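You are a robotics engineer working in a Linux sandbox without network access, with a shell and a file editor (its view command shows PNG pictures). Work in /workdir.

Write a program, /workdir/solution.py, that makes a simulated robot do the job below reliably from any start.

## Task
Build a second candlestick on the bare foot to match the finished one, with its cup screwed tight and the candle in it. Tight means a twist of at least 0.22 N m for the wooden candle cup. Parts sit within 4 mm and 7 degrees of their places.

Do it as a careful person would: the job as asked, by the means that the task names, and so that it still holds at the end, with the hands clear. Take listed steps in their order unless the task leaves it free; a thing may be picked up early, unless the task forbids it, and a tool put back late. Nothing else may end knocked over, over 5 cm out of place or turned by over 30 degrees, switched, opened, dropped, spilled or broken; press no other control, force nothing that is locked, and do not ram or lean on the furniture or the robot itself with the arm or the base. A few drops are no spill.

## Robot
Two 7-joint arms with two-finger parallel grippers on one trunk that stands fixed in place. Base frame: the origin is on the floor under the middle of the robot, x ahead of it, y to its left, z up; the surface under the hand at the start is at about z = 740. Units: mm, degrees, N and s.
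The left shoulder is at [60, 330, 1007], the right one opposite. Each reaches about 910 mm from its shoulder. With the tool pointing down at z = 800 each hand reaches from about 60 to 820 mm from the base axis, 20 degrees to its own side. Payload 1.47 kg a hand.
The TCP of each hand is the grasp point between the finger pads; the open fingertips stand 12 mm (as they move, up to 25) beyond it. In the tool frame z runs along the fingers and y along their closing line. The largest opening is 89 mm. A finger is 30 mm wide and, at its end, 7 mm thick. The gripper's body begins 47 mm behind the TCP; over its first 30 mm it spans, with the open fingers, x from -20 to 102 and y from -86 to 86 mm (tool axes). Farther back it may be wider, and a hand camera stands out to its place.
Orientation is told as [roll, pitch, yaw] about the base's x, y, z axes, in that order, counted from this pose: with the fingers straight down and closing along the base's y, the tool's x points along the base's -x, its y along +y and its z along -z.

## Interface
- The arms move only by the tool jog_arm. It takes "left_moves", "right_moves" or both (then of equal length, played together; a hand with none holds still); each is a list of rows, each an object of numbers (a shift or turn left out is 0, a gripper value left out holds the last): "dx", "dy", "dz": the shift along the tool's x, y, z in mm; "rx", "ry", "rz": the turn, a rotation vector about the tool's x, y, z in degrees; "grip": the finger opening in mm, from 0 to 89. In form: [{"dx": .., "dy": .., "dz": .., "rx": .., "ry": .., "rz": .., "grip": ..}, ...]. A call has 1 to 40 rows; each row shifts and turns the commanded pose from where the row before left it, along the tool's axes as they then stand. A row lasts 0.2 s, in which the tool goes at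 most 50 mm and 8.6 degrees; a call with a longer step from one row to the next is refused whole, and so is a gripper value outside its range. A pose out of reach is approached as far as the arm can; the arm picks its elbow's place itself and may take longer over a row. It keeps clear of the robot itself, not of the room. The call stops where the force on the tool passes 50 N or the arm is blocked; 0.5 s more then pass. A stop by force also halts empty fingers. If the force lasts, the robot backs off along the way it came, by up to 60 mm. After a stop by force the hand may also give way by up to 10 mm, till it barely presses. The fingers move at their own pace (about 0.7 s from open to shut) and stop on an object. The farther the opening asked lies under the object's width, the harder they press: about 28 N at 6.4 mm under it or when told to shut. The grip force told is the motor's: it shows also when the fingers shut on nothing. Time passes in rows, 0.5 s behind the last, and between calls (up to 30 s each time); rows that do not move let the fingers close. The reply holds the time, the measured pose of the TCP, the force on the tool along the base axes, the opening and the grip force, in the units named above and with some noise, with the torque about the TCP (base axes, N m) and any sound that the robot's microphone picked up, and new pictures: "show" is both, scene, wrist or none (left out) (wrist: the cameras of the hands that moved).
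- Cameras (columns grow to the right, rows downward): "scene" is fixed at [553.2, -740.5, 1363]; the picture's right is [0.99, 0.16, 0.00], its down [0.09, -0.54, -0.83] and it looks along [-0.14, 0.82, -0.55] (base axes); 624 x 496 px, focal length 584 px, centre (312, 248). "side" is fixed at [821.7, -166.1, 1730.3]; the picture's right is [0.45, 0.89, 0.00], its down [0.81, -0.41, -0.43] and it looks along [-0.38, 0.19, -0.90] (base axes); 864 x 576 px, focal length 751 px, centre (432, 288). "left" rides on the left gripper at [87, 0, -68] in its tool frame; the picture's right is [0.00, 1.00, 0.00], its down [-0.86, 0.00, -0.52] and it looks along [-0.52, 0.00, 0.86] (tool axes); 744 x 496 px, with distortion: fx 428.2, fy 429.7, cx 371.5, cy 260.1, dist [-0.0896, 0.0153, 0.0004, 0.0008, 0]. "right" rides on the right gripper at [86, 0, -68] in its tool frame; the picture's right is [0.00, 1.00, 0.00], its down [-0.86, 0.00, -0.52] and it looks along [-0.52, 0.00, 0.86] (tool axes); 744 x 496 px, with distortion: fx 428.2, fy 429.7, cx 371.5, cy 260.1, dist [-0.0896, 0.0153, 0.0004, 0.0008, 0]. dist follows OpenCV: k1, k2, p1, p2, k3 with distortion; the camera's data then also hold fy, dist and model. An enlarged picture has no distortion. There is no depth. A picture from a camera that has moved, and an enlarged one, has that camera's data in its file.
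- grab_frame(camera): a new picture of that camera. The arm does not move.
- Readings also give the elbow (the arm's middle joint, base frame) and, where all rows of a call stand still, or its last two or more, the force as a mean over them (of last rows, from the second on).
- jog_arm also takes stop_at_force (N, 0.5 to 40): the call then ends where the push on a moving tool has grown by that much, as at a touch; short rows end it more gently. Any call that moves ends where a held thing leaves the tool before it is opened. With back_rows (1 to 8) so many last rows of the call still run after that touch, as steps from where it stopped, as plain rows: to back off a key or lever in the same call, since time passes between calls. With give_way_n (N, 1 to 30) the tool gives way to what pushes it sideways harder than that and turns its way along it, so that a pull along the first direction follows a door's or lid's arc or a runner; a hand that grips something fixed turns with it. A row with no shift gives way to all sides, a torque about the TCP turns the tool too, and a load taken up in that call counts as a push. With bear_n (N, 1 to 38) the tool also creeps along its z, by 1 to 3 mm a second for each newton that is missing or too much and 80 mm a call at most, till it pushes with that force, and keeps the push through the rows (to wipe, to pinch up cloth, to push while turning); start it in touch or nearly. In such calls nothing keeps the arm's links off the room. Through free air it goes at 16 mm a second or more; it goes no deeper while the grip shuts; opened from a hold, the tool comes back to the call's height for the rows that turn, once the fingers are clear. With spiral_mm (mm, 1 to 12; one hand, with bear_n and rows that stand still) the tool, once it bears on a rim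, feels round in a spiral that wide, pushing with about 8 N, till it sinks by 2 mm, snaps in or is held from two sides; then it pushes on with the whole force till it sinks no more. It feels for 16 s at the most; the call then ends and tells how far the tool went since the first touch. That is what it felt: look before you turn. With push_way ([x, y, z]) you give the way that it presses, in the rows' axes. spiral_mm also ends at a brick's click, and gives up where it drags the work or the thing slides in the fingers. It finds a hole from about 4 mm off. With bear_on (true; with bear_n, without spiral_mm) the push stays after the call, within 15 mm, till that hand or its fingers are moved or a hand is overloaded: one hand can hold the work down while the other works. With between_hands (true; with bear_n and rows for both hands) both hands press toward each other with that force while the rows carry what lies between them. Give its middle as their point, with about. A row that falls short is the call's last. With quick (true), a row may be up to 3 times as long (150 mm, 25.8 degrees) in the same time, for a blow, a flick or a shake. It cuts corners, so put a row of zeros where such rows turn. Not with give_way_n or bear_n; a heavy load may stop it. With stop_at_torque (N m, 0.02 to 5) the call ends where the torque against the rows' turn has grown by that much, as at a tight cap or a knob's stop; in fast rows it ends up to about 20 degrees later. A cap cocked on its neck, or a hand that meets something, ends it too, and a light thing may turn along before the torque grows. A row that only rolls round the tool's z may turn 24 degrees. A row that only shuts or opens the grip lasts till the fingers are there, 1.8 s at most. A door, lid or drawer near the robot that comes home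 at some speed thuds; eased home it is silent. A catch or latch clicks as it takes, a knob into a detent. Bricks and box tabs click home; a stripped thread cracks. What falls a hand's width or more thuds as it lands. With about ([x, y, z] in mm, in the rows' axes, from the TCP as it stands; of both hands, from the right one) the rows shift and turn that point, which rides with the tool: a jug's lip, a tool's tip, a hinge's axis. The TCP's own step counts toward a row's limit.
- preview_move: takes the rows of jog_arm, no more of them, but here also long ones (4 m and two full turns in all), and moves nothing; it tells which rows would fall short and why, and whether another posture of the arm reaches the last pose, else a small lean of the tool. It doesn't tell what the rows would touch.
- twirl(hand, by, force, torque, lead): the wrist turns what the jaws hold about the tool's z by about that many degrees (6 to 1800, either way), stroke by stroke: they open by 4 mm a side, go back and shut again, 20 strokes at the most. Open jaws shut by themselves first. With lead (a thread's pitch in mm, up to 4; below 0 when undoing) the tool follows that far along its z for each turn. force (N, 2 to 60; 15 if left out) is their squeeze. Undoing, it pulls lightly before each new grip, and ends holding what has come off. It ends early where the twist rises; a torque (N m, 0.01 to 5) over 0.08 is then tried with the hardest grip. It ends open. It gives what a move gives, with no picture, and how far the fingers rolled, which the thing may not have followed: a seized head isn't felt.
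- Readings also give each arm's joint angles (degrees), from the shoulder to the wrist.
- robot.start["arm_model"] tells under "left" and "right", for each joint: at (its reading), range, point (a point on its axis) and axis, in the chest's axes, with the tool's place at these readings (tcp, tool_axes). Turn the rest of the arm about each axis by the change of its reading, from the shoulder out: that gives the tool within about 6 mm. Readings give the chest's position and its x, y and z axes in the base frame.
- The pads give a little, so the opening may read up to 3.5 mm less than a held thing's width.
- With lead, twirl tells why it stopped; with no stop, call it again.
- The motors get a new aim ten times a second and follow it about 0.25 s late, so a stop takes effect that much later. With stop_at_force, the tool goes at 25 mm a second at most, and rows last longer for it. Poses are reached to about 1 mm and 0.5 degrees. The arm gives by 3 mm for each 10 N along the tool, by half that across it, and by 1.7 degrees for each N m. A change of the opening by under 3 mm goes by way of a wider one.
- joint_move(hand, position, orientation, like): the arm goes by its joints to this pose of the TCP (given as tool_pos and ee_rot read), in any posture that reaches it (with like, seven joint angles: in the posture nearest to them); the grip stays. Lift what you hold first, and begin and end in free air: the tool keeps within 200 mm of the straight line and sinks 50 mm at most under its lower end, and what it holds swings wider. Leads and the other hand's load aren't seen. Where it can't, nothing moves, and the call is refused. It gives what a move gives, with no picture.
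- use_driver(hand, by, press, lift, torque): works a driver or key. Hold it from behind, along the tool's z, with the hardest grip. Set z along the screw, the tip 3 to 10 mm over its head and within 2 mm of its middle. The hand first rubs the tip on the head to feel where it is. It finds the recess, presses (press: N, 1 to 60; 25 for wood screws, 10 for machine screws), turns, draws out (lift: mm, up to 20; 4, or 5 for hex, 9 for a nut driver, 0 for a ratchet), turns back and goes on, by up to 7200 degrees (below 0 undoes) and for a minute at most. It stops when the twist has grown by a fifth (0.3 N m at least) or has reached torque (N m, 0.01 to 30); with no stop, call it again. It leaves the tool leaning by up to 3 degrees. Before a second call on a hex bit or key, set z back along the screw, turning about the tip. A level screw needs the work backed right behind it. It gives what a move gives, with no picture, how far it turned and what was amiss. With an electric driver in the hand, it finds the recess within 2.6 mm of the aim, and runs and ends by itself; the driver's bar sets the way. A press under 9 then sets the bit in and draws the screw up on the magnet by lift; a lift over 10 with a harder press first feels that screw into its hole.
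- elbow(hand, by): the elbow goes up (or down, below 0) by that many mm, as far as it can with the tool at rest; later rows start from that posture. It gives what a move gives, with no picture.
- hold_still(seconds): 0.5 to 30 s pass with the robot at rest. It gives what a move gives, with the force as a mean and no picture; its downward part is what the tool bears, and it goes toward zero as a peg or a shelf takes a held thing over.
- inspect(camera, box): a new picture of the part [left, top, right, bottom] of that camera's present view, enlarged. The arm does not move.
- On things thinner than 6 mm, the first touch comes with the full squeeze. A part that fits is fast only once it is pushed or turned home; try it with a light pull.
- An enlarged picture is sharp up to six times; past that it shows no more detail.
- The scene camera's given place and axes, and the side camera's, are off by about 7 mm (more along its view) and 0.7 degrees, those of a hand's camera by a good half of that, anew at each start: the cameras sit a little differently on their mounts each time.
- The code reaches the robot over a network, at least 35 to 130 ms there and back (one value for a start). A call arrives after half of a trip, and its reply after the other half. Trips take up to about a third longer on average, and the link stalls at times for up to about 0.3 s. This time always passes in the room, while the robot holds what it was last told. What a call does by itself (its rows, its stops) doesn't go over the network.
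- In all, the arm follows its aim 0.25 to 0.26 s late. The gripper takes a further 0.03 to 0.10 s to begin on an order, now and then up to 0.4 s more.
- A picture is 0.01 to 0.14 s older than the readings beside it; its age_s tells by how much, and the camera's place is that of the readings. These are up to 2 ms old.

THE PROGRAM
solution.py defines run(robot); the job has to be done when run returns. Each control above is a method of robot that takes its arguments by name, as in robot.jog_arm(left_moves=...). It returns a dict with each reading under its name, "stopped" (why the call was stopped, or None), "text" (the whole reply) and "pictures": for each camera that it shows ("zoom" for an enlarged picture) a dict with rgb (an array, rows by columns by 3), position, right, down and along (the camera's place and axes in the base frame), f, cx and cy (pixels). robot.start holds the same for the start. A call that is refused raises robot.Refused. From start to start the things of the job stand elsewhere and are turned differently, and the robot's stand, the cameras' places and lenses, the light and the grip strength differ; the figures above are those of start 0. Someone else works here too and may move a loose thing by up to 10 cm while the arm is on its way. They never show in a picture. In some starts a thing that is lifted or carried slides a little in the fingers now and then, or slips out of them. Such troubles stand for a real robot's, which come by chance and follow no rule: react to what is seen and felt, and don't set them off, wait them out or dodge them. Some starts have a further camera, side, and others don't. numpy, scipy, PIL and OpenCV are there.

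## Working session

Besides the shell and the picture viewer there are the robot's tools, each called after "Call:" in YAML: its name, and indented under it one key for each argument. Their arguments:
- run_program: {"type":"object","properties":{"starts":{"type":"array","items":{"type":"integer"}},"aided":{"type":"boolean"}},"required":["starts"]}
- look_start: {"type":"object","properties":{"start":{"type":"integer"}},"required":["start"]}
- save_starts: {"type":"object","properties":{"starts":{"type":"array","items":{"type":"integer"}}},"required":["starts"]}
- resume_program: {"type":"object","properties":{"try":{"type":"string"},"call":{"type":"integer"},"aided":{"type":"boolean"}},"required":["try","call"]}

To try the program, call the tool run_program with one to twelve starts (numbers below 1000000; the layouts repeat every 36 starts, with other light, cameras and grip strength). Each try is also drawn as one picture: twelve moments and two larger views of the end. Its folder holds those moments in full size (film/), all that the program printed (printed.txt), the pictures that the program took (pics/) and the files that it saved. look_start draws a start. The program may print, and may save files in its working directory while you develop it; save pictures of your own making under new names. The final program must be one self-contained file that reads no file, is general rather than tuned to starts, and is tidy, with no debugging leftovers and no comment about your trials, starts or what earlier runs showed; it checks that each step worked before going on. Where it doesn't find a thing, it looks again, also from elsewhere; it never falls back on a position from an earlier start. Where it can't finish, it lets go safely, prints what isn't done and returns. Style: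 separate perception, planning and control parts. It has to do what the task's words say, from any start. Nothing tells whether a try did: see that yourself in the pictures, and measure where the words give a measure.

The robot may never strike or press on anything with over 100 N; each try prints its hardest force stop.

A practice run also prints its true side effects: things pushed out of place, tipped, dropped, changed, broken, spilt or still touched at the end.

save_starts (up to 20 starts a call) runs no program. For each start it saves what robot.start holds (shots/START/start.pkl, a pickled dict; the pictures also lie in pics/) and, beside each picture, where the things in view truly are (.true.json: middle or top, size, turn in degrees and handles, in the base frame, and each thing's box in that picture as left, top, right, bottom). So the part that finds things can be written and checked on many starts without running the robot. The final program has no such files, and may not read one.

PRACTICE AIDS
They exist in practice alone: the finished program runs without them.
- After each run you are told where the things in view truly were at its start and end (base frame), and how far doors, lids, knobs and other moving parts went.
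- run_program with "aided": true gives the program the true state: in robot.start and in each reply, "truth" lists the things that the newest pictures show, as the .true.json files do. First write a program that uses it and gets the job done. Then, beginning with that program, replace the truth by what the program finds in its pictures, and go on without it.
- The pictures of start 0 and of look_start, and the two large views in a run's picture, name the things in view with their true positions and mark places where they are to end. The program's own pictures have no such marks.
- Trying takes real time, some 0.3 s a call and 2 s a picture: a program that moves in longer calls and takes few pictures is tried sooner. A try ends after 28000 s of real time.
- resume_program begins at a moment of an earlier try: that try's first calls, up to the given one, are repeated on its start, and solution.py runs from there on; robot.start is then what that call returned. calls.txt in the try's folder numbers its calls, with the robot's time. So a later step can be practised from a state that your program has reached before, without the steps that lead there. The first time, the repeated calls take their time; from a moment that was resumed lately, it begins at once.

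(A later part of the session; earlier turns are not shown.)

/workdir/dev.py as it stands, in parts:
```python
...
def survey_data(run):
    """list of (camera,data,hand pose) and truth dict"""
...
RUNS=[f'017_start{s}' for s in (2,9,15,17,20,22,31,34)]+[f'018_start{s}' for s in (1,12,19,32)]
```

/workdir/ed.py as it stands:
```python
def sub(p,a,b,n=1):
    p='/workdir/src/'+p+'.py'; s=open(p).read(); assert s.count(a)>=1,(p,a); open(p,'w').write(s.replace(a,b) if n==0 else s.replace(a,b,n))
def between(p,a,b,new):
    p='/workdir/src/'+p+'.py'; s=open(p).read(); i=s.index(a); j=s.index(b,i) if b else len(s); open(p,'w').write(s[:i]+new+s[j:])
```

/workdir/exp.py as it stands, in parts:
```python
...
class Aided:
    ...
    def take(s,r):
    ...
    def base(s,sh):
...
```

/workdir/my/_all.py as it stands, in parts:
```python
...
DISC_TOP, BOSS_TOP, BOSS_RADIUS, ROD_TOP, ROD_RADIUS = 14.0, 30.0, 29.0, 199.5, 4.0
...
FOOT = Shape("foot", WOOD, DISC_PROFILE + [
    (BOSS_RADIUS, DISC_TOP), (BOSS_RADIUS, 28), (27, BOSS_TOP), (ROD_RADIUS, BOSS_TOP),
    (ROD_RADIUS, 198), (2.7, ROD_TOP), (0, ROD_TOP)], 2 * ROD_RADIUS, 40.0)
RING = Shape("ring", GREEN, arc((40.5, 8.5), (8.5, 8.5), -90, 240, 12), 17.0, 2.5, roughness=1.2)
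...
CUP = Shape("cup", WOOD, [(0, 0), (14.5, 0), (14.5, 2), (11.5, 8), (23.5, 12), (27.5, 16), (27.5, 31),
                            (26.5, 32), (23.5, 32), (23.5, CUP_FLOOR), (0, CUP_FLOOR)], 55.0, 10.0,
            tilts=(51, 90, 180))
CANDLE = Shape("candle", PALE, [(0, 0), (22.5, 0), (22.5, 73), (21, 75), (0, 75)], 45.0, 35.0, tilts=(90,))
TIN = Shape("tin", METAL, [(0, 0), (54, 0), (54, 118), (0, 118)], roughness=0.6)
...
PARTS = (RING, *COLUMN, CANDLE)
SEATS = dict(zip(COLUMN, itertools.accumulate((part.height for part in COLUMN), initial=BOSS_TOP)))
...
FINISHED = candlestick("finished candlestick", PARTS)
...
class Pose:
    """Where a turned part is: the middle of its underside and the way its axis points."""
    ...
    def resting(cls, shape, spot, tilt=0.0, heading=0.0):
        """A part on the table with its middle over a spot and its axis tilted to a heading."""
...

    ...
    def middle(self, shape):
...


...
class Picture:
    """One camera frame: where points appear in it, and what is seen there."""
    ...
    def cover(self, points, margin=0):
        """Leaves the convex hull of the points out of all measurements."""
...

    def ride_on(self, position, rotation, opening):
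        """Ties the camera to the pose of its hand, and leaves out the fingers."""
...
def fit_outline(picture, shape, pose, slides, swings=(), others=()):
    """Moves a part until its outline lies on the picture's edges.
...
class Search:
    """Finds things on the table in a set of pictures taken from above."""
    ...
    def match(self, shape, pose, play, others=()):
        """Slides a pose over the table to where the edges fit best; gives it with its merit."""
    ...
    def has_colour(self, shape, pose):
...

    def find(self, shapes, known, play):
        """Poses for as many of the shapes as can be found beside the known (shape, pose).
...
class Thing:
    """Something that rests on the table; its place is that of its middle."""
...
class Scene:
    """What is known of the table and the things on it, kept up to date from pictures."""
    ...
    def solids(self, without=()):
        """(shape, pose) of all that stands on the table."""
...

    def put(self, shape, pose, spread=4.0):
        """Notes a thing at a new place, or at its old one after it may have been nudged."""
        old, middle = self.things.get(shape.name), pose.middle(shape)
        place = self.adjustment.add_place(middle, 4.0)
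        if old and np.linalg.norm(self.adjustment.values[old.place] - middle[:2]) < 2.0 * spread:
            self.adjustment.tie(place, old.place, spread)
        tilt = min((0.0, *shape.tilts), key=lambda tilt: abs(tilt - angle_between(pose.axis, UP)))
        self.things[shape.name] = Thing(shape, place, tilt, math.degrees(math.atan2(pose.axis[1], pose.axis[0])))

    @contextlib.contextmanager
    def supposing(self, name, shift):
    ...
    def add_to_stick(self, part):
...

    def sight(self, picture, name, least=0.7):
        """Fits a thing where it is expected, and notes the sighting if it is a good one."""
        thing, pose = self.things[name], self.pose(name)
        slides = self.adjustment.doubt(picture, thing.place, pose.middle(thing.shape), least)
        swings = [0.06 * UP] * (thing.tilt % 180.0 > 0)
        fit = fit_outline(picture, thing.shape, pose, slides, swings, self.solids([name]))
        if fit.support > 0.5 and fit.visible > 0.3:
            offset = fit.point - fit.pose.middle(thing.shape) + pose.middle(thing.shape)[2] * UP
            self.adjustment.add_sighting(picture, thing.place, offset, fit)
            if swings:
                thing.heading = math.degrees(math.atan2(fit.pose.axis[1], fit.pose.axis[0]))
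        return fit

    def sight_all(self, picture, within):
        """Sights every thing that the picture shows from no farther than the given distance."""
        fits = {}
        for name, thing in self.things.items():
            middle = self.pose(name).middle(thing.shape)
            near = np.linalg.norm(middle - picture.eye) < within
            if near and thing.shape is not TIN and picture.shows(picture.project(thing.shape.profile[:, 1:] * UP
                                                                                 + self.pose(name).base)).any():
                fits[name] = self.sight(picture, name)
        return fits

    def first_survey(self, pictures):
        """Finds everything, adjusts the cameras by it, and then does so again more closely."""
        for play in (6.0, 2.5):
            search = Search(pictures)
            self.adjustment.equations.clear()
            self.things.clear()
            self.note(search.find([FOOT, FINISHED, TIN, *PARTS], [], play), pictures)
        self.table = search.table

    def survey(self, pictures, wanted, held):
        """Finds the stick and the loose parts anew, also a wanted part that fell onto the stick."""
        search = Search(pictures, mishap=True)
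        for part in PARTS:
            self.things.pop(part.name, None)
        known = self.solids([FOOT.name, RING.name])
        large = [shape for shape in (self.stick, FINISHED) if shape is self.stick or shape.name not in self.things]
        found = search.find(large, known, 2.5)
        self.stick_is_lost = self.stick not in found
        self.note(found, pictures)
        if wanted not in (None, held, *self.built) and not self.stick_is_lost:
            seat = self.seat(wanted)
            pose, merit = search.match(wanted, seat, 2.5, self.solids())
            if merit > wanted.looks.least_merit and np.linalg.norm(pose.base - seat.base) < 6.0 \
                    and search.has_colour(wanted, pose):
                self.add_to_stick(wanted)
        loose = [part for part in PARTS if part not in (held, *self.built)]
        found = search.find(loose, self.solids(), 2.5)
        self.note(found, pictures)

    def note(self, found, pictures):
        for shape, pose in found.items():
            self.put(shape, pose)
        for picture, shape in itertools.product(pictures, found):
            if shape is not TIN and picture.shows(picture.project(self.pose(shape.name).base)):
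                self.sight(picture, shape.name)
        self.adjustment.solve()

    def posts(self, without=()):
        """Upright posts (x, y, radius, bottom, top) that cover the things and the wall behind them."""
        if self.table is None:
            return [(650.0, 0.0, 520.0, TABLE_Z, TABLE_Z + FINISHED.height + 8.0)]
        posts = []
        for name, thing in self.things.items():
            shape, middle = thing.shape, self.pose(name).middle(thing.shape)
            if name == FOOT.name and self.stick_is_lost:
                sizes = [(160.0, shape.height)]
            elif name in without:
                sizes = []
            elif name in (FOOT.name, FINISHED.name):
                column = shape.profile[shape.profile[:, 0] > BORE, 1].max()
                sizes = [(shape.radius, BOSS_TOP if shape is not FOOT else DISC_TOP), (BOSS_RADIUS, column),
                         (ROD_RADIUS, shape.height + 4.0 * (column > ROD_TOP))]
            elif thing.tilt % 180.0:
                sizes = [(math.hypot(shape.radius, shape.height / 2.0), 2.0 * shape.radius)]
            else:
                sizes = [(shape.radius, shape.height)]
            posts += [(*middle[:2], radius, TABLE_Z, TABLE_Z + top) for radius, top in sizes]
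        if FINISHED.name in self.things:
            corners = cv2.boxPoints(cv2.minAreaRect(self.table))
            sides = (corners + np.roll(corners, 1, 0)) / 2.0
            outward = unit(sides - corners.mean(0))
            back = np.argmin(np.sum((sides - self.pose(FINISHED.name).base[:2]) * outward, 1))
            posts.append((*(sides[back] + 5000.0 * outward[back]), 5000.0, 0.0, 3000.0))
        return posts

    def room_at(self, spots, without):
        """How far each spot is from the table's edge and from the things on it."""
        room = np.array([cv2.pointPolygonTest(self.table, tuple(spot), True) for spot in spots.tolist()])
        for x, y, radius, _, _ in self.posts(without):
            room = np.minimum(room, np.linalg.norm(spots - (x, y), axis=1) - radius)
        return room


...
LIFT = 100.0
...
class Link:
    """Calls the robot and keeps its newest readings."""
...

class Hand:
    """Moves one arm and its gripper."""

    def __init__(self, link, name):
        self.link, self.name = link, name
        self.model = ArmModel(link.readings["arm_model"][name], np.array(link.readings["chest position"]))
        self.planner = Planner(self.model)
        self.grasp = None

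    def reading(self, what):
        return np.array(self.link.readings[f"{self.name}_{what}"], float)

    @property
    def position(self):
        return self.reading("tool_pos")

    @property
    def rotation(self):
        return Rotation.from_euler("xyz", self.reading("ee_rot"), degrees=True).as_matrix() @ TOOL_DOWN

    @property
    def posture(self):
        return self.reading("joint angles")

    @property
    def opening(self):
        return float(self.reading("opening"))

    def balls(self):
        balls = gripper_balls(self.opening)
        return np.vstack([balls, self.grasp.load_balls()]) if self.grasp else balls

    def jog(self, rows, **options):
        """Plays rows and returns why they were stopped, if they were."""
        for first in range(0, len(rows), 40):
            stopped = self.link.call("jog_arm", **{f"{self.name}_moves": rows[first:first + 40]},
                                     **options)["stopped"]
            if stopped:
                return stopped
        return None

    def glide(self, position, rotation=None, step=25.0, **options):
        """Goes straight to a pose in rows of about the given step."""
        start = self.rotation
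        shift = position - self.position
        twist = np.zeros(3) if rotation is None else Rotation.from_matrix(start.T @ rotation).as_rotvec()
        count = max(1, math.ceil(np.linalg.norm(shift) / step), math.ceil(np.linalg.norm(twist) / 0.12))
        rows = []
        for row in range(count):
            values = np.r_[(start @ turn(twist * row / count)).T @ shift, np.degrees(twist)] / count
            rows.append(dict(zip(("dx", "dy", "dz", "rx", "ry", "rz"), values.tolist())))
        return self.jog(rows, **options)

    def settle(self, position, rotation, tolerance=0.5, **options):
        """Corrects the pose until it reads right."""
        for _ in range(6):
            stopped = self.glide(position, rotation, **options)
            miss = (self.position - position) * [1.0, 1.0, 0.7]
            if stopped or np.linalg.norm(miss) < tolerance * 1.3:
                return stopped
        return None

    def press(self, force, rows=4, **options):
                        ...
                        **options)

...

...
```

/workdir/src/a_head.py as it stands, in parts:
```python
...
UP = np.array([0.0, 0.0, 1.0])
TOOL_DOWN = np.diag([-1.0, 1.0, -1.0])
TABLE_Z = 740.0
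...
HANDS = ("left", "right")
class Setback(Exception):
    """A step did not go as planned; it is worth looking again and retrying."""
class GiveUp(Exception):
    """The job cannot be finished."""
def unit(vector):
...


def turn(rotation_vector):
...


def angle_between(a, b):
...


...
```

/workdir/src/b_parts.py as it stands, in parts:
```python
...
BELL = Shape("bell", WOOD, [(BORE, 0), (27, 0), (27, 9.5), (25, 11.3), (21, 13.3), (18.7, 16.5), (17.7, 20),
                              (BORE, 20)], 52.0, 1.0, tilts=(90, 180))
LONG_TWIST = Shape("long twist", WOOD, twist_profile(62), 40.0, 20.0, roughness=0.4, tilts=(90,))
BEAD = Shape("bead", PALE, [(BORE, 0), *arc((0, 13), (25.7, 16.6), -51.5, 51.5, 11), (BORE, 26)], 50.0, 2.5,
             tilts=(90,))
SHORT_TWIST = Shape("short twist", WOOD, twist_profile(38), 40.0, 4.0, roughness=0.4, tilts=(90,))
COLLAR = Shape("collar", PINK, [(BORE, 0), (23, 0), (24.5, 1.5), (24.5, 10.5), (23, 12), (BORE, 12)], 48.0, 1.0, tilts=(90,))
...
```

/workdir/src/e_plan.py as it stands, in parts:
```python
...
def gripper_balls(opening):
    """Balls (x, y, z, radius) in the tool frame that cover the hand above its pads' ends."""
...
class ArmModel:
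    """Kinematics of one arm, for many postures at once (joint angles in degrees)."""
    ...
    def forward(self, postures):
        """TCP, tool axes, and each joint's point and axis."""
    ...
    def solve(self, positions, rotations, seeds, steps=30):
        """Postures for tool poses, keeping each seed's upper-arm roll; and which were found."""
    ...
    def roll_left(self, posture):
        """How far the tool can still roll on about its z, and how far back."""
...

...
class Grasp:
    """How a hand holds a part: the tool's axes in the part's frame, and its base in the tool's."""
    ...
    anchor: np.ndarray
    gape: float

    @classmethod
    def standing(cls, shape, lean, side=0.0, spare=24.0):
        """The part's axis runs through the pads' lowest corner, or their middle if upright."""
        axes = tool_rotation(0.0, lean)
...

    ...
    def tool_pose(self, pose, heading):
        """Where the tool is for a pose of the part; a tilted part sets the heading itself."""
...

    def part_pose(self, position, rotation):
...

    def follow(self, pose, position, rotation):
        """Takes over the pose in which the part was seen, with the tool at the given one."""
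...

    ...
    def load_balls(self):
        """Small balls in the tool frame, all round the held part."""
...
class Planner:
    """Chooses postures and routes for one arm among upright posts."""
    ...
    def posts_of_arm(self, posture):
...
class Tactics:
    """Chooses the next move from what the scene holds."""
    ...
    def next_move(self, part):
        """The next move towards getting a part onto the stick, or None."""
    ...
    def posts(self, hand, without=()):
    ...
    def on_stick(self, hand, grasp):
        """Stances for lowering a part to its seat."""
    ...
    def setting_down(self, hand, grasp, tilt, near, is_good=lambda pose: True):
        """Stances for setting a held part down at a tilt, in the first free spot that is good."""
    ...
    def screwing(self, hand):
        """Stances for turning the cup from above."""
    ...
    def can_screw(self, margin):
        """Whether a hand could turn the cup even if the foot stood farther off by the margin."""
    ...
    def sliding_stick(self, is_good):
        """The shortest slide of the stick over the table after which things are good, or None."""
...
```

```bash
cd /workdir && python - <<'EOF'
from ed import *
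between('f_hand','class Hand:',None,'''class Hand:
    """Moves one arm and its gripper, and notices when what it holds is gone."""

    def __init__(self, link, name):
        self.link, self.name = link, name
        self.model = ArmModel(link.readings["arm_model"][name], np.array(link.readings["chest position"]))
        self.planner = Planner(self.model)
        self.grasp = None
        self.safe_height = TABLE_Z + FINISHED.height + LIFT

    def reading(self, what):
        return np.array(self.link.readings[f"{self.name}_{what}"], float)

    @property
    def position(self):
        return self.reading("tool_pos")

    @property
    def rotation(self):
        return Rotation.from_euler("xyz", self.reading("ee_rot"), degrees=True).as_matrix() @ TOOL_DOWN

    @property
    def posture(self):
        return self.reading("joint angles")

    @property
    def opening(self):
        return float(self.reading("opening"))

    @property
    def load_pose(self):
        return self.grasp.part_pose(self.position, self.rotation)

    def call(self, control, **arguments):
        """Calls a control and returns why it was stopped, if it was."""
        stopped = self.link.call(control, **arguments)["stopped"]
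        if self.grasp and "left the tool" in (stopped or ""):
            self.link.call("hold_still", seconds=1.0)
        if self.grasp and self.opening < self.grasp.shape.width - 9.0:
            lost, self.grasp = self.grasp.shape, None
            raise Setback(f"the {lost.name} slipped out of the {self.name} hand")
        return stopped

    def jog(self, rows, **options):
        for first in range(0, len(rows), 40):
            stopped = self.call("jog_arm", **{f"{self.name}_moves": rows[first:first + 40]}, **options)
            if stopped:
                return stopped
        return None

    def feel_towards(self, position, rotation=None, step=25.0, **options):
        """Goes straight to a pose in rows of about the given step, unless it is stopped."""
        start = self.rotation
        shift = position - self.position
        twist = np.zeros(3) if rotation is None else Rotation.from_matrix(start.T @ rotation).as_rotvec()
        count = max(1, math.ceil(np.linalg.norm(shift) / step), math.ceil(np.linalg.norm(twist) / 0.12))
        rows = []
        for row in range(count):
            values = np.r_[(start @ turn(twist * row / count)).T @ shift, np.degrees(twist)] / count
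            rows.append(dict(zip(("dx", "dy", "dz", "rx", "ry", "rz"), values.tolist())))
        return self.jog(rows, **options)

    def glide(self, position, rotation=None, step=25.0, **options):
        """Goes straight to a pose through what should be free air."""
        if self.feel_towards(position, rotation, step, **options):
            raise Setback(f"the {self.name} hand met something")

    def settle(self, position, rotation, tolerance=0.65, **options):
        """Corrects the pose until it reads right."""
        for _ in range(6):
            miss = np.linalg.norm((self.position - position) * [1.0, 1.0, 0.7])
            if miss < tolerance and Rotation.from_matrix(self.rotation.T @ rotation).magnitude() < 0.012:
                return
            self.glide(position, rotation, **options)

    def press(self, force, rows=3, **options):
        """Creeps straight down until the tool bears with the force."""
        return self.jog([{"dz": 0.0}] * rows, bear_n=force, push_way=(self.rotation.T @ -UP).tolist(), **options)

    def roll(self, angle, step=22.0, **options):
        """Turns the tool about its own z; clockwise, seen from behind, for a positive angle."""
        count = math.ceil(abs(angle) / step)
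        return self.jog([{"rz": angle / count} for _ in range(count)], **options)

    def grip(self, opening):
        self.jog([{"grip": float(np.clip(opening, 0.0, 89.0))}])

    def close_on(self, shape):
        self.grip(0.0)
        if abs(self.opening - shape.width) > 6.0:
            raise Setback(f"the {self.name} hand did not get hold of the {shape.name}")

    def let_go(self):
        self.grasp = None
        self.grip(self.opening + 10.0)

    def rise(self):
        """Goes straight up to the height from which it came down."""
        if self.position[2] < self.safe_height - 3.0:
            self.glide(np.r_[self.position[:2], self.safe_height], step=18.0)

    def travel(self, goal, posts):
        """Goes to a posture by a route that clears the posts."""
        balls = gripper_balls(self.opening)
        if self.grasp:
            balls = np.vstack([balls, self.grasp.load_balls()])
        route = self.planner.route(self.posture, goal, balls, posts)
        if route is None:
            raise Setback(f"no free route for the {self.name} arm")
        for leg_end in route:
            start = self.posture
            count = math.ceil(np.max(np.abs(leg_end - start) / [30, 30, 30, 30, 70, 70, 70]))
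            for posture in np.linspace(start, leg_end, count + 1)[1:]:
                position, rotation, _, _ = self.model.forward(posture)
                angles = Rotation.from_matrix(rotation[0] @ TOOL_DOWN).as_euler("xyz", degrees=True)
                stopped = self.call("joint_move", hand=self.name, position=position[0].tolist(),
                                    orientation=angles.tolist(), like=posture.tolist())
                self.safe_height = self.position[2]
                if stopped:
                    raise Setback(f"the {self.name} arm was stopped on its way")


''')
open('src/g_job.py','w').write('''class Job:
    """Builds the candlestick step by step, and looks at the table anew after every setback."""

    MOST_STEPS = 70
    MOST_SETBACKS = 14
    HOVER = 45.0
    TIGHTENING_TORQUE = 0.33
    VIEWS = np.array([[12, -32, 0, 108, 0, 100, -165], [2, 1, 0, 90, 31, 88, -89], [28, -21, 0, 118, -17, 56, 34],
                      [36, 10, 0, 80, -29, 100, 115], [22, 12, 0, 72, 0, 92, 22]], float)
    OTHER_VIEWS = np.array([[-16, 6, 0, 6, 0, -8, 50], [16, 6, 0, 6, 0, 8, 40]], float)
    LOW_THINGS = (650.0, 0.0, 520.0, TABLE_Z, TABLE_Z + CANDLE.height)

    def __init__(self, robot):
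        self.link = Link(robot)
        self.hands = {name: Hand(self.link, name) for name in HANDS}
        self.fixed_cameras = [camera for camera in robot.start["pictures"] if camera not in HANDS]
        self.scene = Scene([*HANDS, *self.fixed_cameras])
        self.tactics = Tactics(self.scene, {name: hand.planner for name, hand in self.hands.items()})
        self.scene_is_stale = True
        self.cup_is_tight = False

    # The course of the job

    def build(self):
        setbacks = 0
        for _ in range(self.MOST_STEPS):
            try:
                if self.scene_is_stale:
                    self.survey()
                elif self.remaining():
                    self.advance()
                else:
                    return self.check_result()
            except Setback as setback:
                print(f"Setback: {setback}.")
                self.scene_is_stale = True
                setbacks += 1
                if setbacks > self.MOST_SETBACKS:
                    break
        raise GiveUp("too many attempts failed")

    def remaining(self):
        """What is still to do, in words."""
        steps = [f"put the {part.name} on" for part in PARTS if part not in self.scene.built]
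        return steps + ["screw the cup tight"] * (not self.cup_is_tight)

    @property
    def next_part(self):
        return next((part for part in PARTS if part not in self.scene.built), None)

    @property
    def laden_hand(self):
        return next((hand for hand in self.hands.values() if hand.grasp), None)

    def advance(self):
        if self.laden_hand:
            return self.resume_carrying(self.laden_hand)
        if CUP in self.scene.built and not self.cup_is_tight:
            return self.screw_cup()
        move = self.tactics.next_move(self.next_part)
        if move is None:
            raise Setback(f"found no way to bring the {self.next_part.name} to the foot")
        hand = self.hands[move.hand]
        if move.grasp.shape is self.scene.stick:
            return self.slide_stick(hand, move)
        self.pick_up(hand, move)
        return self.mount(hand, move.target) if move.ends_on_stick else self.set_down(hand, move.target)

    def resume_carrying(self, hand):
        """Goes on with a part that is still held after a setback, or sets it down for a new try."""
        grasp = hand.grasp
        may_mount = grasp.shape is self.next_part and grasp.tilt == 0.0 and self.tactics.can_screw(0.0)
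        stances = may_mount and self.tactics.on_stick(hand.name, grasp)
        if stances and not grasp.has_failed:
            return self.mount(hand, stances[0])
        return self.put_away(hand)

    def put_away(self, hand):
        near = self.scene.pose(FOOT.name).base
        stances = self.tactics.setting_down(hand.name, hand.grasp, hand.grasp.tilt, near)
        if not stances:
            raise Setback(f"found no free spot for the {hand.grasp.shape.name}")
        self.set_down(hand, stances[0])

    def check_result(self):
        self.park()
        picture = self.look(self.fixed_cameras[0])
        if self.scene.sight(picture, FOOT.name).support < 0.3:
            raise Setback("the candlestick is not seen where it was built")

    def stop_safely(self):
        """Sets down what is held and takes the hands away, as far as that can be done."""
        with contextlib.suppress(Setback):
            self.withdraw()
            if self.laden_hand:
                self.put_away(self.laden_hand)
        with contextlib.suppress(Setback):
            self.withdraw()
            self.park()

    # Looking

    def look(self, camera):
        hand = self.hands.get(camera)
        if hand:
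            hand.call("hold_still", seconds=0.5)
        reply = self.link.call("grab_frame", camera=camera)
        picture = Picture(camera, reply["pictures"][camera], self.scene.adjustment.mounts)
        if hand:
            picture.ride_on(hand.position, hand.rotation, hand.opening)
        return picture

    def look_around(self, change):
        """Pictures from the fixed cameras and from each free hand in each of the views."""
        self.park()
        pictures = [self.look(camera) for camera in self.fixed_cameras]
        for hand in self.hands.values():
            if not hand.grasp:
                hand.grip(89.0)
                for view in self.VIEWS + change:
                    self.travel(hand, view)
                    pictures.append(self.look(hand.name))
                self.park()
        return pictures

    def survey(self):
        """Finds the foot and the loose parts; if any is missing, looks again from elsewhere."""
        self.withdraw()
        held = self.laden_hand and self.laden_hand.grasp.shape
        for change in (0.0, *self.OTHER_VIEWS):
            self.scene.survey(self.look_around(change), self.next_part, held)
            missing = self.scene.missing(held)
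            if not missing:
                self.scene_is_stale = False
                return
        raise GiveUp(f"could not find the {' and the '.join(missing)}")

    def confirm(self, picture, name):
        """Checks that a thing is where it is expected, and takes its exact place from the picture."""
        fit = self.scene.sight(picture, name)
        if fit.support < 0.55:
            raise Setback(f"the {name} is not where it was")
        self.scene.adjustment.solve()

    # Moving about

    def travel(self, hand, posture):
        other = next(other for other in self.hands.values() if other is not hand)
        held = [hand.grasp.shape.name] if hand.grasp else []
        hand.travel(posture, [*self.scene.posts(held), self.LOW_THINGS, *other.planner.posts_of_arm(other.posture)])

    def park(self, but=None):
        for hand in self.hands.values():
            if hand is not but and np.abs(hand.posture - Planner.PARKED).max() > 8.0:
                self.travel(hand, Planner.PARKED)

    def withdraw(self):
        for hand in self.hands.values():
            if not hand.grasp:
                hand.let_go()
            hand.rise()

    # Handling

    def approach(self, hand, grasp, stance):
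        """Brings the open fingers round a thing, checking on the way that it is still there."""
        name = grasp.shape.name
        self.park(but=hand)
        hand.grip(grasp.gape)
        self.travel(hand, stance.top)
        self.scene.put(grasp.shape, stance.pose, 1.0)
        for height in (self.HOVER, 0.0):
            position, rotation = grasp.tool_pose(self.scene.pose(name), stance.heading)
            hand.glide(position + height * UP, rotation, stop_at_force=8.0)
            self.confirm(self.look(hand.name), name)
        hand.settle(*grasp.tool_pose(self.scene.pose(name), stance.heading), 0.8, stop_at_force=6.0)

    def pick_up(self, hand, move):
        grasp = move.grasp
        self.approach(hand, grasp, move.source)
        hand.close_on(grasp.shape)
        grasp.take(self.scene.pose(grasp.shape.name), hand.position, hand.rotation)
        hand.grasp = grasp
        hand.rise()

    def set_down(self, hand, stance):
        grasp = hand.grasp
        self.park(but=hand)
        self.travel(hand, stance.top)
        self.check_hold(hand, self.look(hand.name))
        position, rotation = grasp.tool_pose(stance.pose, stance.heading)
        hand.glide(position + 14.0 * UP, rotation, stop_at_force=6.0)
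        hand.feel_towards(position - 5.0 * UP, rotation, 1.5, stop_at_force=3.0)
        self.scene.put(grasp.shape, Pose.resting(grasp.shape, hand.load_pose.base))
        self.scene_is_stale = grasp.tilt > 0.0
        hand.let_go()
        hand.grip(grasp.gape)
        hand.rise()

    def slide_stick(self, hand, move):
        self.approach(hand, move.grasp, move.source)
        hand.close_on(self.scene.stick)
        shift = move.target.pose.base - move.source.pose.base
        hand.glide(hand.position + shift, step=4.0, stop_at_force=15.0)
        self.scene.put(self.scene.stick, Pose(self.scene.pose(FOOT.name).base + shift))
        hand.grip(move.grasp.gape)
        hand.glide(hand.position + self.HOVER * UP)
        self.confirm(self.look(hand.name), FOOT.name)
        hand.rise()

    def check_hold(self, hand, picture):
        """Follows the held part if it has slid or turned in the fingers."""
        expected, (along, across, ahead) = hand.load_pose, hand.rotation.T
        fit = fit_outline(picture, hand.grasp.shape, expected, [4.0 * along, 4.0 * ahead, 0.5 * across],
                          [0.1 * across])
        shift = np.linalg.norm(fit.pose.base - expected.base)
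        if fit.support > 0.6 and (shift > 2.5 or angle_between(fit.pose.axis, expected.axis) > 5.0):
            hand.grasp.follow(fit.pose, hand.position, hand.rotation)

    def mount(self, hand, stance):
        """Lowers the held part over the rod, or into the cup, and leaves it on its seat."""
        grasp, part = hand.grasp, hand.grasp.shape
        entry = SEATS[CUP] + CUP.height if part is CANDLE else ROD_TOP
        landing = {RING: BOSS_TOP - 4.0, CUP: SEATS[CUP] + 5.0}.get(part, SEATS[part])

        def tool_at(level):
            return grasp.tool_pose(Pose(self.scene.pose(FOOT.name).base + level * UP), stance.heading)

        def level():
            return hand.load_pose.base[2] - TABLE_Z

        self.park(but=hand)
        self.travel(hand, stance.top)
        hand.settle(*tool_at(entry + 14.0), 1.5)
        picture = self.look(hand.name)
        self.check_hold(hand, picture)
        picture.cover(hand.position + grasp.load_balls()[:, :3] @ hand.rotation.T)
        self.confirm(picture, FOOT.name)
        hand.settle(*tool_at(entry + 3.0), stop_at_force=4.0)
        grasp.has_failed = True
        entered = max(entry - 7.0, landing + 2.5)
        hand.feel_towards(*tool_at(max(entry - 12.0, landing - 2.0)), 1.5, stop_at_force=3.0)
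        if level() > entered:
            hand.press(4.0, spiral_mm=4.0)
        self.scene.put(self.scene.stick, self.scene.pose(FOOT.name), 1.5)
        if level() > entered:
            raise Setback(f"the {part.name} did not go on")
        if level() > landing + 8.0:
            hand.feel_towards(hand.position - (level() - landing - 6.0) * UP, step=10.0, stop_at_force=8.0)
        hand.feel_towards(hand.position - (level() - landing + 4.0) * UP, step=1.5, stop_at_force=3.0)
        if part is CUP and angle_between(hand.rotation[:, 2], -UP) < 2.0:
            self.spin_cup(hand)
        hand.let_go()
        hand.glide(hand.position + self.HOVER * UP, step=12.0)
        self.confirm_seated(self.look(hand.name), part)
        hand.rise()

    def confirm_seated(self, picture, part):
        seat = self.scene.seat(part)
        fit = fit_outline(picture, part, seat, np.diag([1.5, 1.5, 3.0]), (), self.scene.solids([part.name]))
        if fit.support < 0.5 or fit.pose.base[2] - seat.base[2] > (8.0 if part is CUP else 3.5):
            raise Setback(f"the {part.name} is not on its seat")
        self.scene.add_to_stick(part)
        self.confirm(picture, FOOT.name)

    # The cup's thread

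    def screw_cup(self):
        """Runs the cup down its thread stroke by stroke, and then twists it tight."""
        options = [(stance.cost, name, stance) for name in HANDS for stance in self.tactics.screwing(name)]
        if not options:
            move = self.tactics.sliding_stick(lambda: self.tactics.can_screw(10.0))
            if move is None:
                raise Setback("the cup is out of reach")
            return self.slide_stick(self.hands[move.hand], move)
        _, name, stance = min(options, key=lambda option: option[0])
        hand = self.hands[name]
        self.park(but=hand)
        hand.grip(CUP.width + 16.0)
        self.travel(hand, stance.top)
        for _ in range(8):
            self.regrip_cup(hand, hand.model.roll_left(hand.posture)[1])
            if self.spin_cup(hand):
                break
        stops = 0
        for _ in range(8):
            self.regrip_cup(hand, max(0.0, 90.0 - hand.model.roll_left(hand.posture)[0]))
            hand.press(12.0)
            stops = stops + 1 if hand.roll(42.0, 3.0, bear_n=12.0, stop_at_torque=self.TIGHTENING_TORQUE) else 0
            if stops == 2:
                break
        hand.grip(CUP.width + 16.0)
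        hand.rise()
        if stops < 2:
            raise Setback("the cup did not become tight")
        self.cup_is_tight = True

    def regrip_cup(self, hand, back):
        """Opens, turns back, and takes hold of the cup again squarely from above."""
        grasp = Grasp.standing(CUP, 0)
        hand.grip(CUP.width + 16.0)
        hand.roll(-back)
        self.scene.put(self.scene.stick, self.scene.pose(FOOT.name), 3.0)
        self.confirm(self.look(hand.name), FOOT.name)
        heading = math.degrees(math.atan2(-hand.rotation[1, 0], -hand.rotation[0, 0]))
        hand.settle(*grasp.tool_pose(Pose(self.scene.seat(CUP).base + 2.0 * UP), heading), stop_at_force=8.0)
        hand.close_on(CUP)

    @staticmethod
    def spin_cup(hand):
        """Turns the cup on as far as the wrist goes; tells whether it met its seat."""
        return hand.roll(hand.model.roll_left(hand.posture)[0], 20.0, bear_n=4.0, stop_at_torque=0.1)


def run(robot):
    job = Job(robot)
    try:
        job.build()
    except GiveUp as reason:
        job.stop_safely()
        print(f"Stopped, because {reason}. Not done: {', '.join(job.remaining()) or 'the last check'}.")
''')
sub('e_plan','''    gape: float

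''','''    gape: float
    tilt: float = 0.0
    has_failed: bool = False

''')
sub('e_plan','''    def follow(self''','''    def take(self, pose, position, rotation):
        """Notes where the part stood as the fingers closed; they bring it to their middle."""
        across = self.anchor[1]
        self.anchor = rotation.T @ (pose.base - position)
        self.anchor[1] = across
        self.tilt = round(angle_between(pose.axis, UP))

    def follow(self''')
between('d_scene','    def first_survey','    def note','''    def survey(self, pictures, wanted, held):
        """Finds the stick and the loose parts anew, also a wanted part that fell onto the stick."""
        if self.table is None:
            return self.first_survey(pictures)
        search = Search(pictures, mishap=True)
        for part in PARTS:
            self.things.pop(part.name, None)
        known = self.solids([FOOT.name, RING.name])
        large = [shape for shape in (self.stick, FINISHED) if shape is self.stick or shape.name not in self.things]
        found = search.find(large, known, 2.5)
        self.stick_is_lost = self.stick not in found
        self.note(found, pictures)
        if wanted not in (None, held) and not self.stick_is_lost:
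            seat = self.seat(wanted)
            pose, merit = search.match(wanted, seat, 2.5, self.solids())
            if merit > wanted.looks.least_merit and np.linalg.norm(pose.base - seat.base) < 6.0 \\
                    and search.has_colour(wanted, pose):
                self.add_to_stick(wanted)
        loose = [part for part in PARTS if part not in (held, *self.built)]
        self.note(search.find(loose, self.solids(), 2.5), pictures)

    def first_survey(self, pictures):
        """Finds everything, adjusts the cameras by it, and then does so again more closely."""
        for play in (6.0, 2.5):
            search = Search(pictures)
            self.adjustment.equations.clear()
            self.things.clear()
            self.note(search.find([FOOT, FINISHED, TIN, *PARTS], [], play), pictures)
        self.table = search.table

    def missing(self, held):
        """The names of the things of the job whose places are not known."""
        needed = [shape.name for shape in (FOOT, FINISHED, *PARTS) if shape not in (held, *self.built)]
        return [name for name in needed if name not in self.things or (name == FOOT.name and self.stick_is_lost)]

''')
sub('d_scene','''        if self.table is None:
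            return [(650.0''','''        if FOOT.name not in self.things or FINISHED.name not in self.things:
            return [(650.0''')
between('d_scene','        if FINISHED.name in self.things:\n            corners','    def room_at','''        corners = cv2.boxPoints(cv2.minAreaRect(self.table))
        sides = (corners + np.roll(corners, 1, 0)) / 2.0
        outward = unit(sides - corners.mean(0))
        back = np.argmin(np.sum((sides - self.pose(FINISHED.name).base[:2]) * outward, 1))
        return posts + [(*(sides[back] + 5000.0 * outward[back]), 5000.0, 0.0, 3000.0)]

''')
sub('d_scene','if fit.support > 0.5 and fit.visible > 0.3:','if fit.support > 0.5 and fit.visible > least_visible:')
sub('d_scene','def sight(self, picture, name, least=0.7):','def sight(self, picture, name, least_visible=0.3):')
sub('d_scene','pose.middle(thing.shape), least)','pose.middle(thing.shape), 0.7)')
sub('g_job','fit = self.scene.sight(picture, name)','fit = self.scene.sight(picture, name, 0.0)')
between('d_scene','    def sight_all','    def survey','')
sub('d_scene','''        self.things[shape.name] = Thing(shape, place, tilt, math.degrees(math.atan2(pose.axis[1], pose.axis[0])))
''','''        self.things[shape.name] = Thing(shape, place, tilt, math.degrees(math.atan2(pose.axis[1], pose.axis[0])))
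        self.adjustment.solve()
''')
EOF
python - <<'EOF'
import pickle
st=pickle.load(open('/workdir/shots/3/start.pkl','rb')); print(list(st), list(st['pictures']))
import glob
print([s for s in range(36) if not glob.glob(f'/workdir/shots/{s}/pics/000_side.png')])
print(st['arm_model']['left']['range'])
EOF
sed -n 1,12p runs/014_start5/calls.txt | cut -c1-200; grep -n "left the" runs/*/printed.txt | cut -c1-250
```

```text
['stopped', 'text', 't', 'left_tool_pos', 'left_ee_rot', 'left_contact_force', 'left_ft_torque', 'left_opening', 'left_grip_force', 'left_joint angles', 'left_elbow', 'right_tool_pos', 'right_ee_rot', 'right_contact_force', 'right_ft_torque', 'right_opening', 'right_grip_force', 'right_joint angles', 'right_elbow', 'chest position', 'chest axes', 'pictures', 'arm_model'] ['scene', 'right', 'left', 'side']
[]
[[-175.0, 175.0], [-116.0, 118.0], [-175.0, 175.0], [-3.0, 181.0], [-175.0, 175.0], [-95.0, 178.0], [-175.0, 175.0]]
1 1.6 s joint_move
2 1.6 s grab_frame
3 2.9 s joint_move
4 4.3 s joint_move
5 5.5 s joint_move
6 5.5 s grab_frame
7 5.6 s grab_frame
8 5.7 s grab_frame
9 8.3 s joint_move
10 9.5 s joint_move
11 10.7 s jog_arm
12 12.7 s joint_move
runs/014_start5/printed.txt:3:     [ joint_move 26.6 stopped (left hand): the held thing left the tool; the commanded pose is now the measured one ]
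runs/014_start5/printed.txt:4:the left arm was stopped on its way: stopped (left hand): the held thing left the tool; the commanded pose is now the measured one  -0.3]
runs/014_start5/printed.txt:12:stopped (left hand): the held thing left the tool; the commanded pose is now the measured one [684.3 324.2 873.7]
```

```bash
cd /workdir && cat > devtail.py <<'EOF'


# ---------------- development tracing (not part of the final program) ----------------
import pickle, time, traceback
np.set_printoptions(precision=1, suppress=True, linewidth=200)
NM={'candlestick foot':FOOT,'boxwood ring':RING,'turned bell':BELL,'long twist':LONG_TWIST,'wooden bead':BEAD,'short twist':SHORT_TWIST,'wooden collar':COLLAR,'small pillar candle':CANDLE,'wooden candle cup':CUP,'finished candlestick':FINISHED,'wood stain tin':TIN}
class DEV: log=[]; T={}; lines=[]; n=0; job=None; t=0.0
def tr(*a): DEV.lines.append(f'{DEV.n:4d} {DEV.t:6.1f} '+' '.join(str(x) for x in a))
def strip(r): return {k:({c:{a:b for a,b in d.items() if a!='rgb'} for c,d in v.items()} if k=='pictures' else v) for k,v in r.items()}
def take_truth(r):
    for t in r.get('truth') or []:
        if t['name'] in NM: DEV.T[NM[t['name']].name]=t
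def true_of(name):
    t=DEV.T.get(name); return f"true {t['centre']} tilt {t.get('tilt')} yaw {t.get('yaw')}" if t else ''
def err_of(name):
    t=DEV.T.get(name); S=DEV.job.scene
    return (S.pose(name).middle(S.things[name].shape)[:2]-t['centre'][:2]) if t and name in S.things else None
def wrap(cls,name,before=None,after=None):
    f=cls.__dict__[name]; static=isinstance(f,staticmethod); g=f.__func__ if static else f
    def w(*a,**k):
        if before: before(*a,**k)
        r=g(*a,**k)
        if after: after(r,*a,**k)
        return r
    setattr(cls,name,staticmethod(w) if static else w)
def after_call(r,link,control,**k):
    DEV.n+=1; DEV.t=r.get('t',DEV.t); DEV.log.append((control,k,strip(r))); take_truth(r)
    h=k.get('hand') or next((h for h in HANDS if h+'_moves' in k),None)
    if not h:
        if control=='grab_frame': tr('   pic',k['camera'])
        return
    H=DEV.job.hands[h]; rows=k.get(h+'_moves')
    what=control[:5] if rows is None else (f"grip{rows[0]['grip']:.0f}" if 'grip' in rows[0] else f"rz{sum(x['rz'] for x in rows):.0f}" if list(rows[0])==['rz'] else f'jog{len(rows)}')
    o={a[:12]:b for a,b in k.items() if a in('stop_at_force','bear_n','spiral_mm','stop_at_torque')}
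    snd=[l for l in r['text'].split('\n') if 'sound' in l.lower() or 'heard' in l.lower()]
    tr('  ',h[0],what,o or '',H.position,'op',H.opening,'F',H.reading('contact_force'),'Tz',H.reading('ft_torque')[2],'J7',H.posture[6],f'lvl {H.load_pose.base[2]-740:.1f}' if H.grasp else '',(r['stopped'] or '')[:75],*snd)
wrap(Link,'call',after=after_call)
wrap(Job,'__init__',after=lambda r,j,robot:(setattr(DEV,'job',j),take_truth(robot.start)))
wrap(Job,'survey',lambda j:tr('SURVEY'),lambda r,j:tr('SURVEYED',[p.name for p in j.scene.built],*(f'{n[:6]}{err_of(n) if err_of(n) is not None else j.scene.pose(n).base[:2]}'+(f'/tilt{t.tilt}' if t.tilt else '') for n,t in j.scene.things.items())))
wrap(Job,'approach',lambda j,h,g,s:tr('APPROACH',g.shape.name,h.name,'lean %.0f'%angle_between(g.tool_pose(s.pose,s.heading)[1][:,2],-UP),'heading',s.heading,s.pose.base,s.top))
wrap(Job,'mount',lambda j,h,s:tr('MOUNT',h.grasp.shape.name,'heading',s.heading,s.top))
wrap(Job,'set_down',lambda j,h,s:tr('SET DOWN',h.grasp.shape.name,s.pose.base,s.pose.axis))
wrap(Job,'screw_cup',lambda j:tr('SCREW'))
wrap(Job,'confirm',after=lambda r,j,p,n:tr('  CONFIRM',n,'err',err_of(n),true_of(n)))
_fit=fit_outline
def fit_outline(picture,shape,pose,slides,swings=(),others=()):
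    f=_fit(picture,shape,pose,slides,swings,others)
    if DEV.job and not DEV.job.scene_is_stale:
        d=f.pose.base-pose.base; H=DEV.job.hands.get(picture.camera)
        held=H and H.grasp and H.grasp.shape is shape
        tr('  HOLD' if held else '  FIT',shape.name,'sup %.2f vis %.2f'%(f.support,f.visible),'shift',H.rotation.T@d if held else d,'swing %.1f'%angle_between(f.pose.axis,pose.axis),*(('expected',pose.middle(shape),'seen',f.pose.middle(shape),true_of(shape.name)) if shape.name!='foot' else ()))
    return f
_Setback_init=Setback.__init__
def _init(s,*a): _Setback_init(s,*a); tr('SETBACK',*a)
Setback.__init__=_init
_run=run
def run(robot):
    t0=time.process_time()
    try: (globals().get('experiment') or _run)(robot)
    except Exception: print(traceback.format_exc()[-1500:]); tr(traceback.format_exc())
    finally:
        open('trace.txt','w').write('\n'.join(DEV.lines)+'\n'); pickle.dump((strip(robot.start),DEV.log),open('log.pkl','wb'))
        print('END t',DEV.t,'calls',DEV.n,'cpu',round(time.process_time()-t0),'left',DEV.job and DEV.job.remaining())
EOF
cat > mk.sh <<'EOF'
#!/bin/bash
# mk.sh final | dev [extra.py]
cd /workdir; S="src/a_head.py src/b_parts.py src/c_vision.py src/d_scene.py src/e_plan.py src/f_hand.py src/g_job.py"
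if [ "$1" = final ]; then cat $S > solution.py; else cat $S devtail.py $2 > solution.py; fi
python -m py_compile solution.py && (python -m pyflakes solution.py 2>/dev/null | grep -v "redefinition\|imported but" ; wc -l solution.py)
EOF
chmod +x mk.sh; ./mk.sh dev; ls runs/018_start1/pics | head -8; df -h /workdir | tail -1
cat > t_search.py <<'EOF'
from dev import *
from multiprocessing import Pool
def work(run):
    data,T=survey_data(run); S=Scene(('left','right','scene','side')); P=pictures(data,S.adjustment.mounts); t0=time.time(); S.survey(P,RING,None); t1=time.time()
    E=[S.pose(NM[n].name).base[:2]-t['centre'][:2] for n,t in T.items() if n in NM and NM[n].name in S.things and NM[n] is not TIN]
    print(run,round(t1-t0),S.missing(None),'tin' in S.things,np.abs(E).max(),end=' | ')
    S.survey(P,RING,None)
    E=[S.pose(NM[n].name).base[:2]-t['centre'][:2] for n,t in T.items() if n in NM and NM[n].name in S.things and NM[n] is not TIN]
    print(round(time.time()-t1),S.missing(None),S.built,[n for n,t in S.things.items() if t.tilt],np.abs(E).max(),flush=True)
if __name__=='__main__':
    R=Pool(2).map(work,sys.argv[1:] or RUNS)
EOF
OMP_NUM_THREADS=1 python t_search.py 018_start1 018_start12 017_start31 017_start9
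```

```text
1793 solution.py
000_left.json
000_left.png
000_right.json
000_right.png
000_scene.json
000_scene.png
000_side.json
000_side.png
/dev/vda        252G  2.4G   79G   3% /
018_start12 37 [] True 1.5644438588044522 | 16 [] [] [] 1.518659043053617
018_start1 49 [] True 1.2513025004537326 | 16 [] [] [] 1.309514539123768
017_start31 42 [] True 0.99635119313632 | 18 [] [] [] 0.9669321990553215
017_start9 53 [] True 1.9128882956252937 | 17 [] [] [] 2.433477711940668
```

Call:
run_program:
  starts: [0,1,3,5,29,31]
  aided: true

```text
start 0: the program ran to its end; ended at 589 s after 392 calls; force stops 0; side effects: none; picture: runs/020_start0/film.png
truly, at the start (base frame, mm): candlestick foot middle [596.0, 72.0, 840.0], turned 93.0 degrees; boxwood ring middle [798.0, 161.0, 748.0], turned -39.0 degrees; turned bell middle [426.0, -200.0, 750.0], turned -64.0 degrees; long twist middle [387.0, 185.0, 771.0], turned 81.0 degrees; wooden bead middle [508.0, 250.0, 753.0], turned -7.0 degrees; short twist middle [576.0, -104.0, 759.0], turned -95.0 degrees; wooden collar middle [470.0, 105.0, 746.0], turned 114.0 degrees; small pillar candle middle [728.0, -6.0, 777.0], turned 127.0 degrees; wooden candle cup middle [595.0, 188.0, 756.0], turned -14.0 degrees
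truly, at the end (base frame, mm): candlestick foot middle [596.0, 72.0, 840.0], turned 91.0 degrees; boxwood ring middle [598.0, 72.0, 762.0], turned -80.0 degrees; turned bell middle [596.0, 73.0, 780.0], turned -26.0 degrees; long twist middle [596.0, 73.0, 821.0], turned 59.0 degrees; wooden bead middle [596.0, 72.0, 865.0], turned -29.0 degrees; short twist middle [596.0, 72.0, 897.0], turned -78.0 degrees; wooden collar middle [597.0, 73.0, 922.0], turned 102.0 degrees; small pillar candle middle [595.0, 72.0, 984.0], turned 147.0 degrees; wooden candle cup middle [596.0, 72.0, 944.0], turned -29.0 degrees
END t 589.2 calls 392 cpu 69 left []

start 1: the program ran to its end; ended at 567 s after 375 calls; force stops 0; side effects: none; picture: runs/020_start1/film.png
truly, at the start (base frame, mm): candlestick foot middle [633.0, 52.0, 840.0], turned 35.0 degrees; boxwood ring middle [387.0, -73.0, 748.0], turned -116.0 degrees; turned bell middle [451.0, -363.0, 750.0], turned -66.0 degrees; long twist middle [508.0, 42.0, 771.0], turned -20.0 degrees; wooden bead middle [556.0, 248.0, 753.0], turned -32.0 degrees; short twist middle [633.0, -155.0, 759.0], turned 159.0 degrees; wooden collar middle [378.0, 39.0, 746.0], turned -169.0 degrees; small pillar candle middle [428.0, -268.0, 777.0], turned 30.0 degrees; wooden candle cup middle [324.0, -189.0, 756.0], turned 92.0 degrees; finished candlestick middle [748.0, -150.0, 881.0], turned -90.0 degrees; wood stain tin middle [818.0, -390.0, 799.0], turned -70.0 degrees
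truly, at the end (base frame, mm): candlestick foot middle [635.0, 53.0, 840.0], turned 32.0 degrees; boxwood ring middle [632.0, 54.0, 762.0], turned -79.0 degrees; turned bell middle [635.0, 53.0, 780.0], turned -49.0 degrees; long twist middle [635.0, 53.0, 821.0], turned -23.0 degrees; wooden bead middle [635.0, 53.0, 865.0], turned -64.0 degrees; short twist middle [635.0, 53.0, 897.0], turned -174.0 degrees; wooden collar middle [635.0, 53.0, 922.0], turned -172.0 degrees; small pillar candle middle [635.0, 52.0, 984.0], turned 81.0 degrees; wooden candle cup middle [635.0, 53.0, 944.0], turned 159.0 degrees
END t 566.5 calls 375 cpu 72 left []

start 3: the program ran to its end; ended at 594 s after 389 calls; force stops 0; side effects: none; picture: runs/020_start3/film.png
truly, at the start (base frame, mm): candlestick foot middle [461.0, -101.0, 840.0], turned -122.0 degrees; boxwood ring middle [729.0, 123.0, 748.0], turned 119.0 degrees; turned bell middle [457.0, -253.0, 750.0], turned 37.0 degrees; long twist middle [685.0, 270.0, 771.0], turned -117.0 degrees; wooden bead middle [429.0, 317.0, 753.0], turned 113.0 degrees; short twist middle [738.0, -227.0, 759.0], turned 158.0 degrees; wooden collar middle [516.0, 79.0, 746.0], turned 63.0 degrees; small pillar candle middle [629.0, -71.0, 777.0], turned -179.0 degrees; wooden candle cup middle [625.0, -251.0, 756.0], turned 129.0 degrees; finished candlestick middle [848.0, -100.0, 881.0], turned -90.0 degrees; wood stain tin middle [918.0, -340.0, 799.0], turned -70.0 degrees
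truly, at the end (base frame, mm): candlestick foot middle [466.0, -102.0, 840.0], turned -127.0 degrees; boxwood ring middle [466.0, -105.0, 762.0], turned 84.0 degrees; turned bell middle [466.0, -102.0, 780.0], turned 52.0 degrees; long twist middle [466.0, -102.0, 821.0], turned 177.0 degrees; wooden bead middle [466.0, -102.0, 865.0], turned 48.0 degrees; short twist middle [466.0, -102.0, 897.0], turned 160.0 degrees; wooden collar middle [466.0, -102.0, 922.0], turned 30.0 degrees; small pillar candle middle [466.0, -102.0, 984.0], turned 162.0 degrees; wooden candle cup middle [466.0, -102.0, 944.0], turned 104.0 degrees
END t 594.3 calls 389 cpu 67 left []

start 5: the program ran to its end; ended at 861 s after 570 calls; force stops 0; side effects: none; picture: runs/020_start5/film.png
truly, at the start (base frame, mm): candlestick foot middle [575.0, 144.0, 840.0], turned 7.0 degrees; boxwood ring middle [650.0, 302.0, 748.0], turned -67.0 degrees; turned bell middle [635.0, -268.0, 750.0], turned 112.0 degrees; long twist middle [542.0, 272.0, 771.0], turned -23.0 degrees; wooden bead middle [720.0, -10.0, 753.0], turned 7.0 degrees; short twist middle [460.0, -102.0, 759.0], turned 69.0 degrees; wooden collar middle [545.0, -82.0, 746.0], turned 130.0 degrees; small pillar candle middle [407.0, -214.0, 777.0], turned 67.0 degrees; wooden candle cup middle [569.0, 17.0, 756.0], turned -177.0 degrees; finished candlestick middle [848.0, -50.0, 881.0], turned -90.0 degrees
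truly, at the end (base frame, mm): candlestick foot middle [577.0, 146.0, 840.0], turned 6.0 degrees; boxwood ring middle [576.0, 146.0, 762.0], turned -92.0 degrees; turned bell middle [577.0, 146.0, 780.0], turned 156.0 degrees; long twist middle [577.0, 146.0, 821.0], turned 107.0 degrees; wooden bead middle [577.0, 146.0, 865.0], turned 25.0 degrees; short twist middle [577.0, 146.0, 897.0], turned 111.0 degrees; wooden collar middle [577.0, 146.0, 922.0], turned 158.0 degrees; small pillar candle middle [577.0, 146.0, 984.0], turned 127.0 degrees; wooden candle cup middle [577.0, 146.0, 944.0], turned -107.0 degrees
Setback: the bell is not on its seat.
Setback: the long twist slipped out of the right hand.
END t 861.0 calls 570 cpu 144 left []

start 29: the program ran to its end; ended at 589 s after 398 calls; force stops 0; side effects: none; picture: runs/020_start29/film.png
truly, at the start (base frame, mm): candlestick foot middle [748.0, 158.0, 840.0], turned 84.0 degrees; boxwood ring middle [574.0, 247.0, 748.0], turned 110.0 degrees; turned bell middle [511.0, -108.0, 750.0], turned -37.0 degrees; long twist middle [492.0, 385.0, 771.0], turned 137.0 degrees; wooden bead middle [596.0, -18.0, 753.0], turned -52.0 degrees; short twist middle [597.0, 78.0, 759.0], turned 78.0 degrees; wooden collar middle [402.0, -24.0, 746.0], turned 16.0 degrees; small pillar candle middle [631.0, -289.0, 777.0], turned 169.0 degrees; wooden candle cup middle [672.0, -104.0, 756.0], turned 7.0 degrees; finished candlestick middle [848.0, -50.0, 881.0], turned -90.0 degrees; wood stain tin middle [918.0, -290.0, 799.0], turned -70.0 degrees
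truly, at the end (base frame, mm): candlestick foot middle [717.0, 221.0, 840.0], turned 72.0 degrees; boxwood ring middle [716.0, 224.0, 762.0], turned 87.0 degrees; turned bell middle [717.0, 221.0, 780.0], turned 3.0 degrees; long twist middle [717.0, 221.0, 821.0], turned 119.0 degrees; wooden bead middle [717.0, 221.0, 865.0], turned -35.0 degrees; short twist middle [717.0, 221.0, 897.0], turned 85.0 degrees; wooden collar middle [717.0, 221.0, 922.0], turned 53.0 degrees; small pillar candle middle [717.0, 222.0, 984.0], turned -121.0 degrees; wooden candle cup middle [717.0, 221.0, 944.0], turned 16.0 degrees
END t 588.4 calls 398 cpu 78 left []

start 31: the program ran to its end; ended at 565 s after 368 calls; force stops 0; side effects: none; picture: runs/020_start31/film.png
truly, at the start (base frame, mm): candlestick foot middle [679.0, -89.0, 840.0], turned -99.0 degrees; boxwood ring middle [798.0, 157.0, 748.0], turned 94.0 degrees; turned bell middle [536.0, 72.0, 750.0], turned -135.0 degrees; long twist middle [689.0, 145.0, 771.0], turned 166.0 degrees; wooden bead middle [621.0, 73.0, 753.0], turned -174.0 degrees; short twist middle [882.0, -44.0, 759.0], turned 135.0 degrees; wooden collar middle [609.0, 173.0, 746.0], turned -114.0 degrees; small pillar candle middle [758.0, -292.0, 777.0], turned -12.0 degrees; wooden candle cup middle [667.0, -283.0, 756.0], turned 49.0 degrees
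truly, at the end (base frame, mm): candlestick foot middle [673.0, -74.0, 840.0], turned -103.0 degrees; boxwood ring middle [672.0, -73.0, 762.0], turned 65.0 degrees; turned bell middle [673.0, -74.0, 780.0], turned -153.0 degrees; long twist middle [672.0, -74.0, 821.0], turned 122.0 degrees; wooden bead middle [672.0, -74.0, 865.0], turned 161.0 degrees; short twist middle [672.0, -74.0, 897.0], turned 161.0 degrees; wooden collar middle [673.0, -74.0, 922.0], turned -152.0 degrees; small pillar candle middle [673.0, -74.0, 984.0], turned 8.0 degrees; wooden candle cup middle [673.0, -74.0, 944.0], turned 80.0 degrees
END t 565.2 calls 368 cpu 67 left []
```

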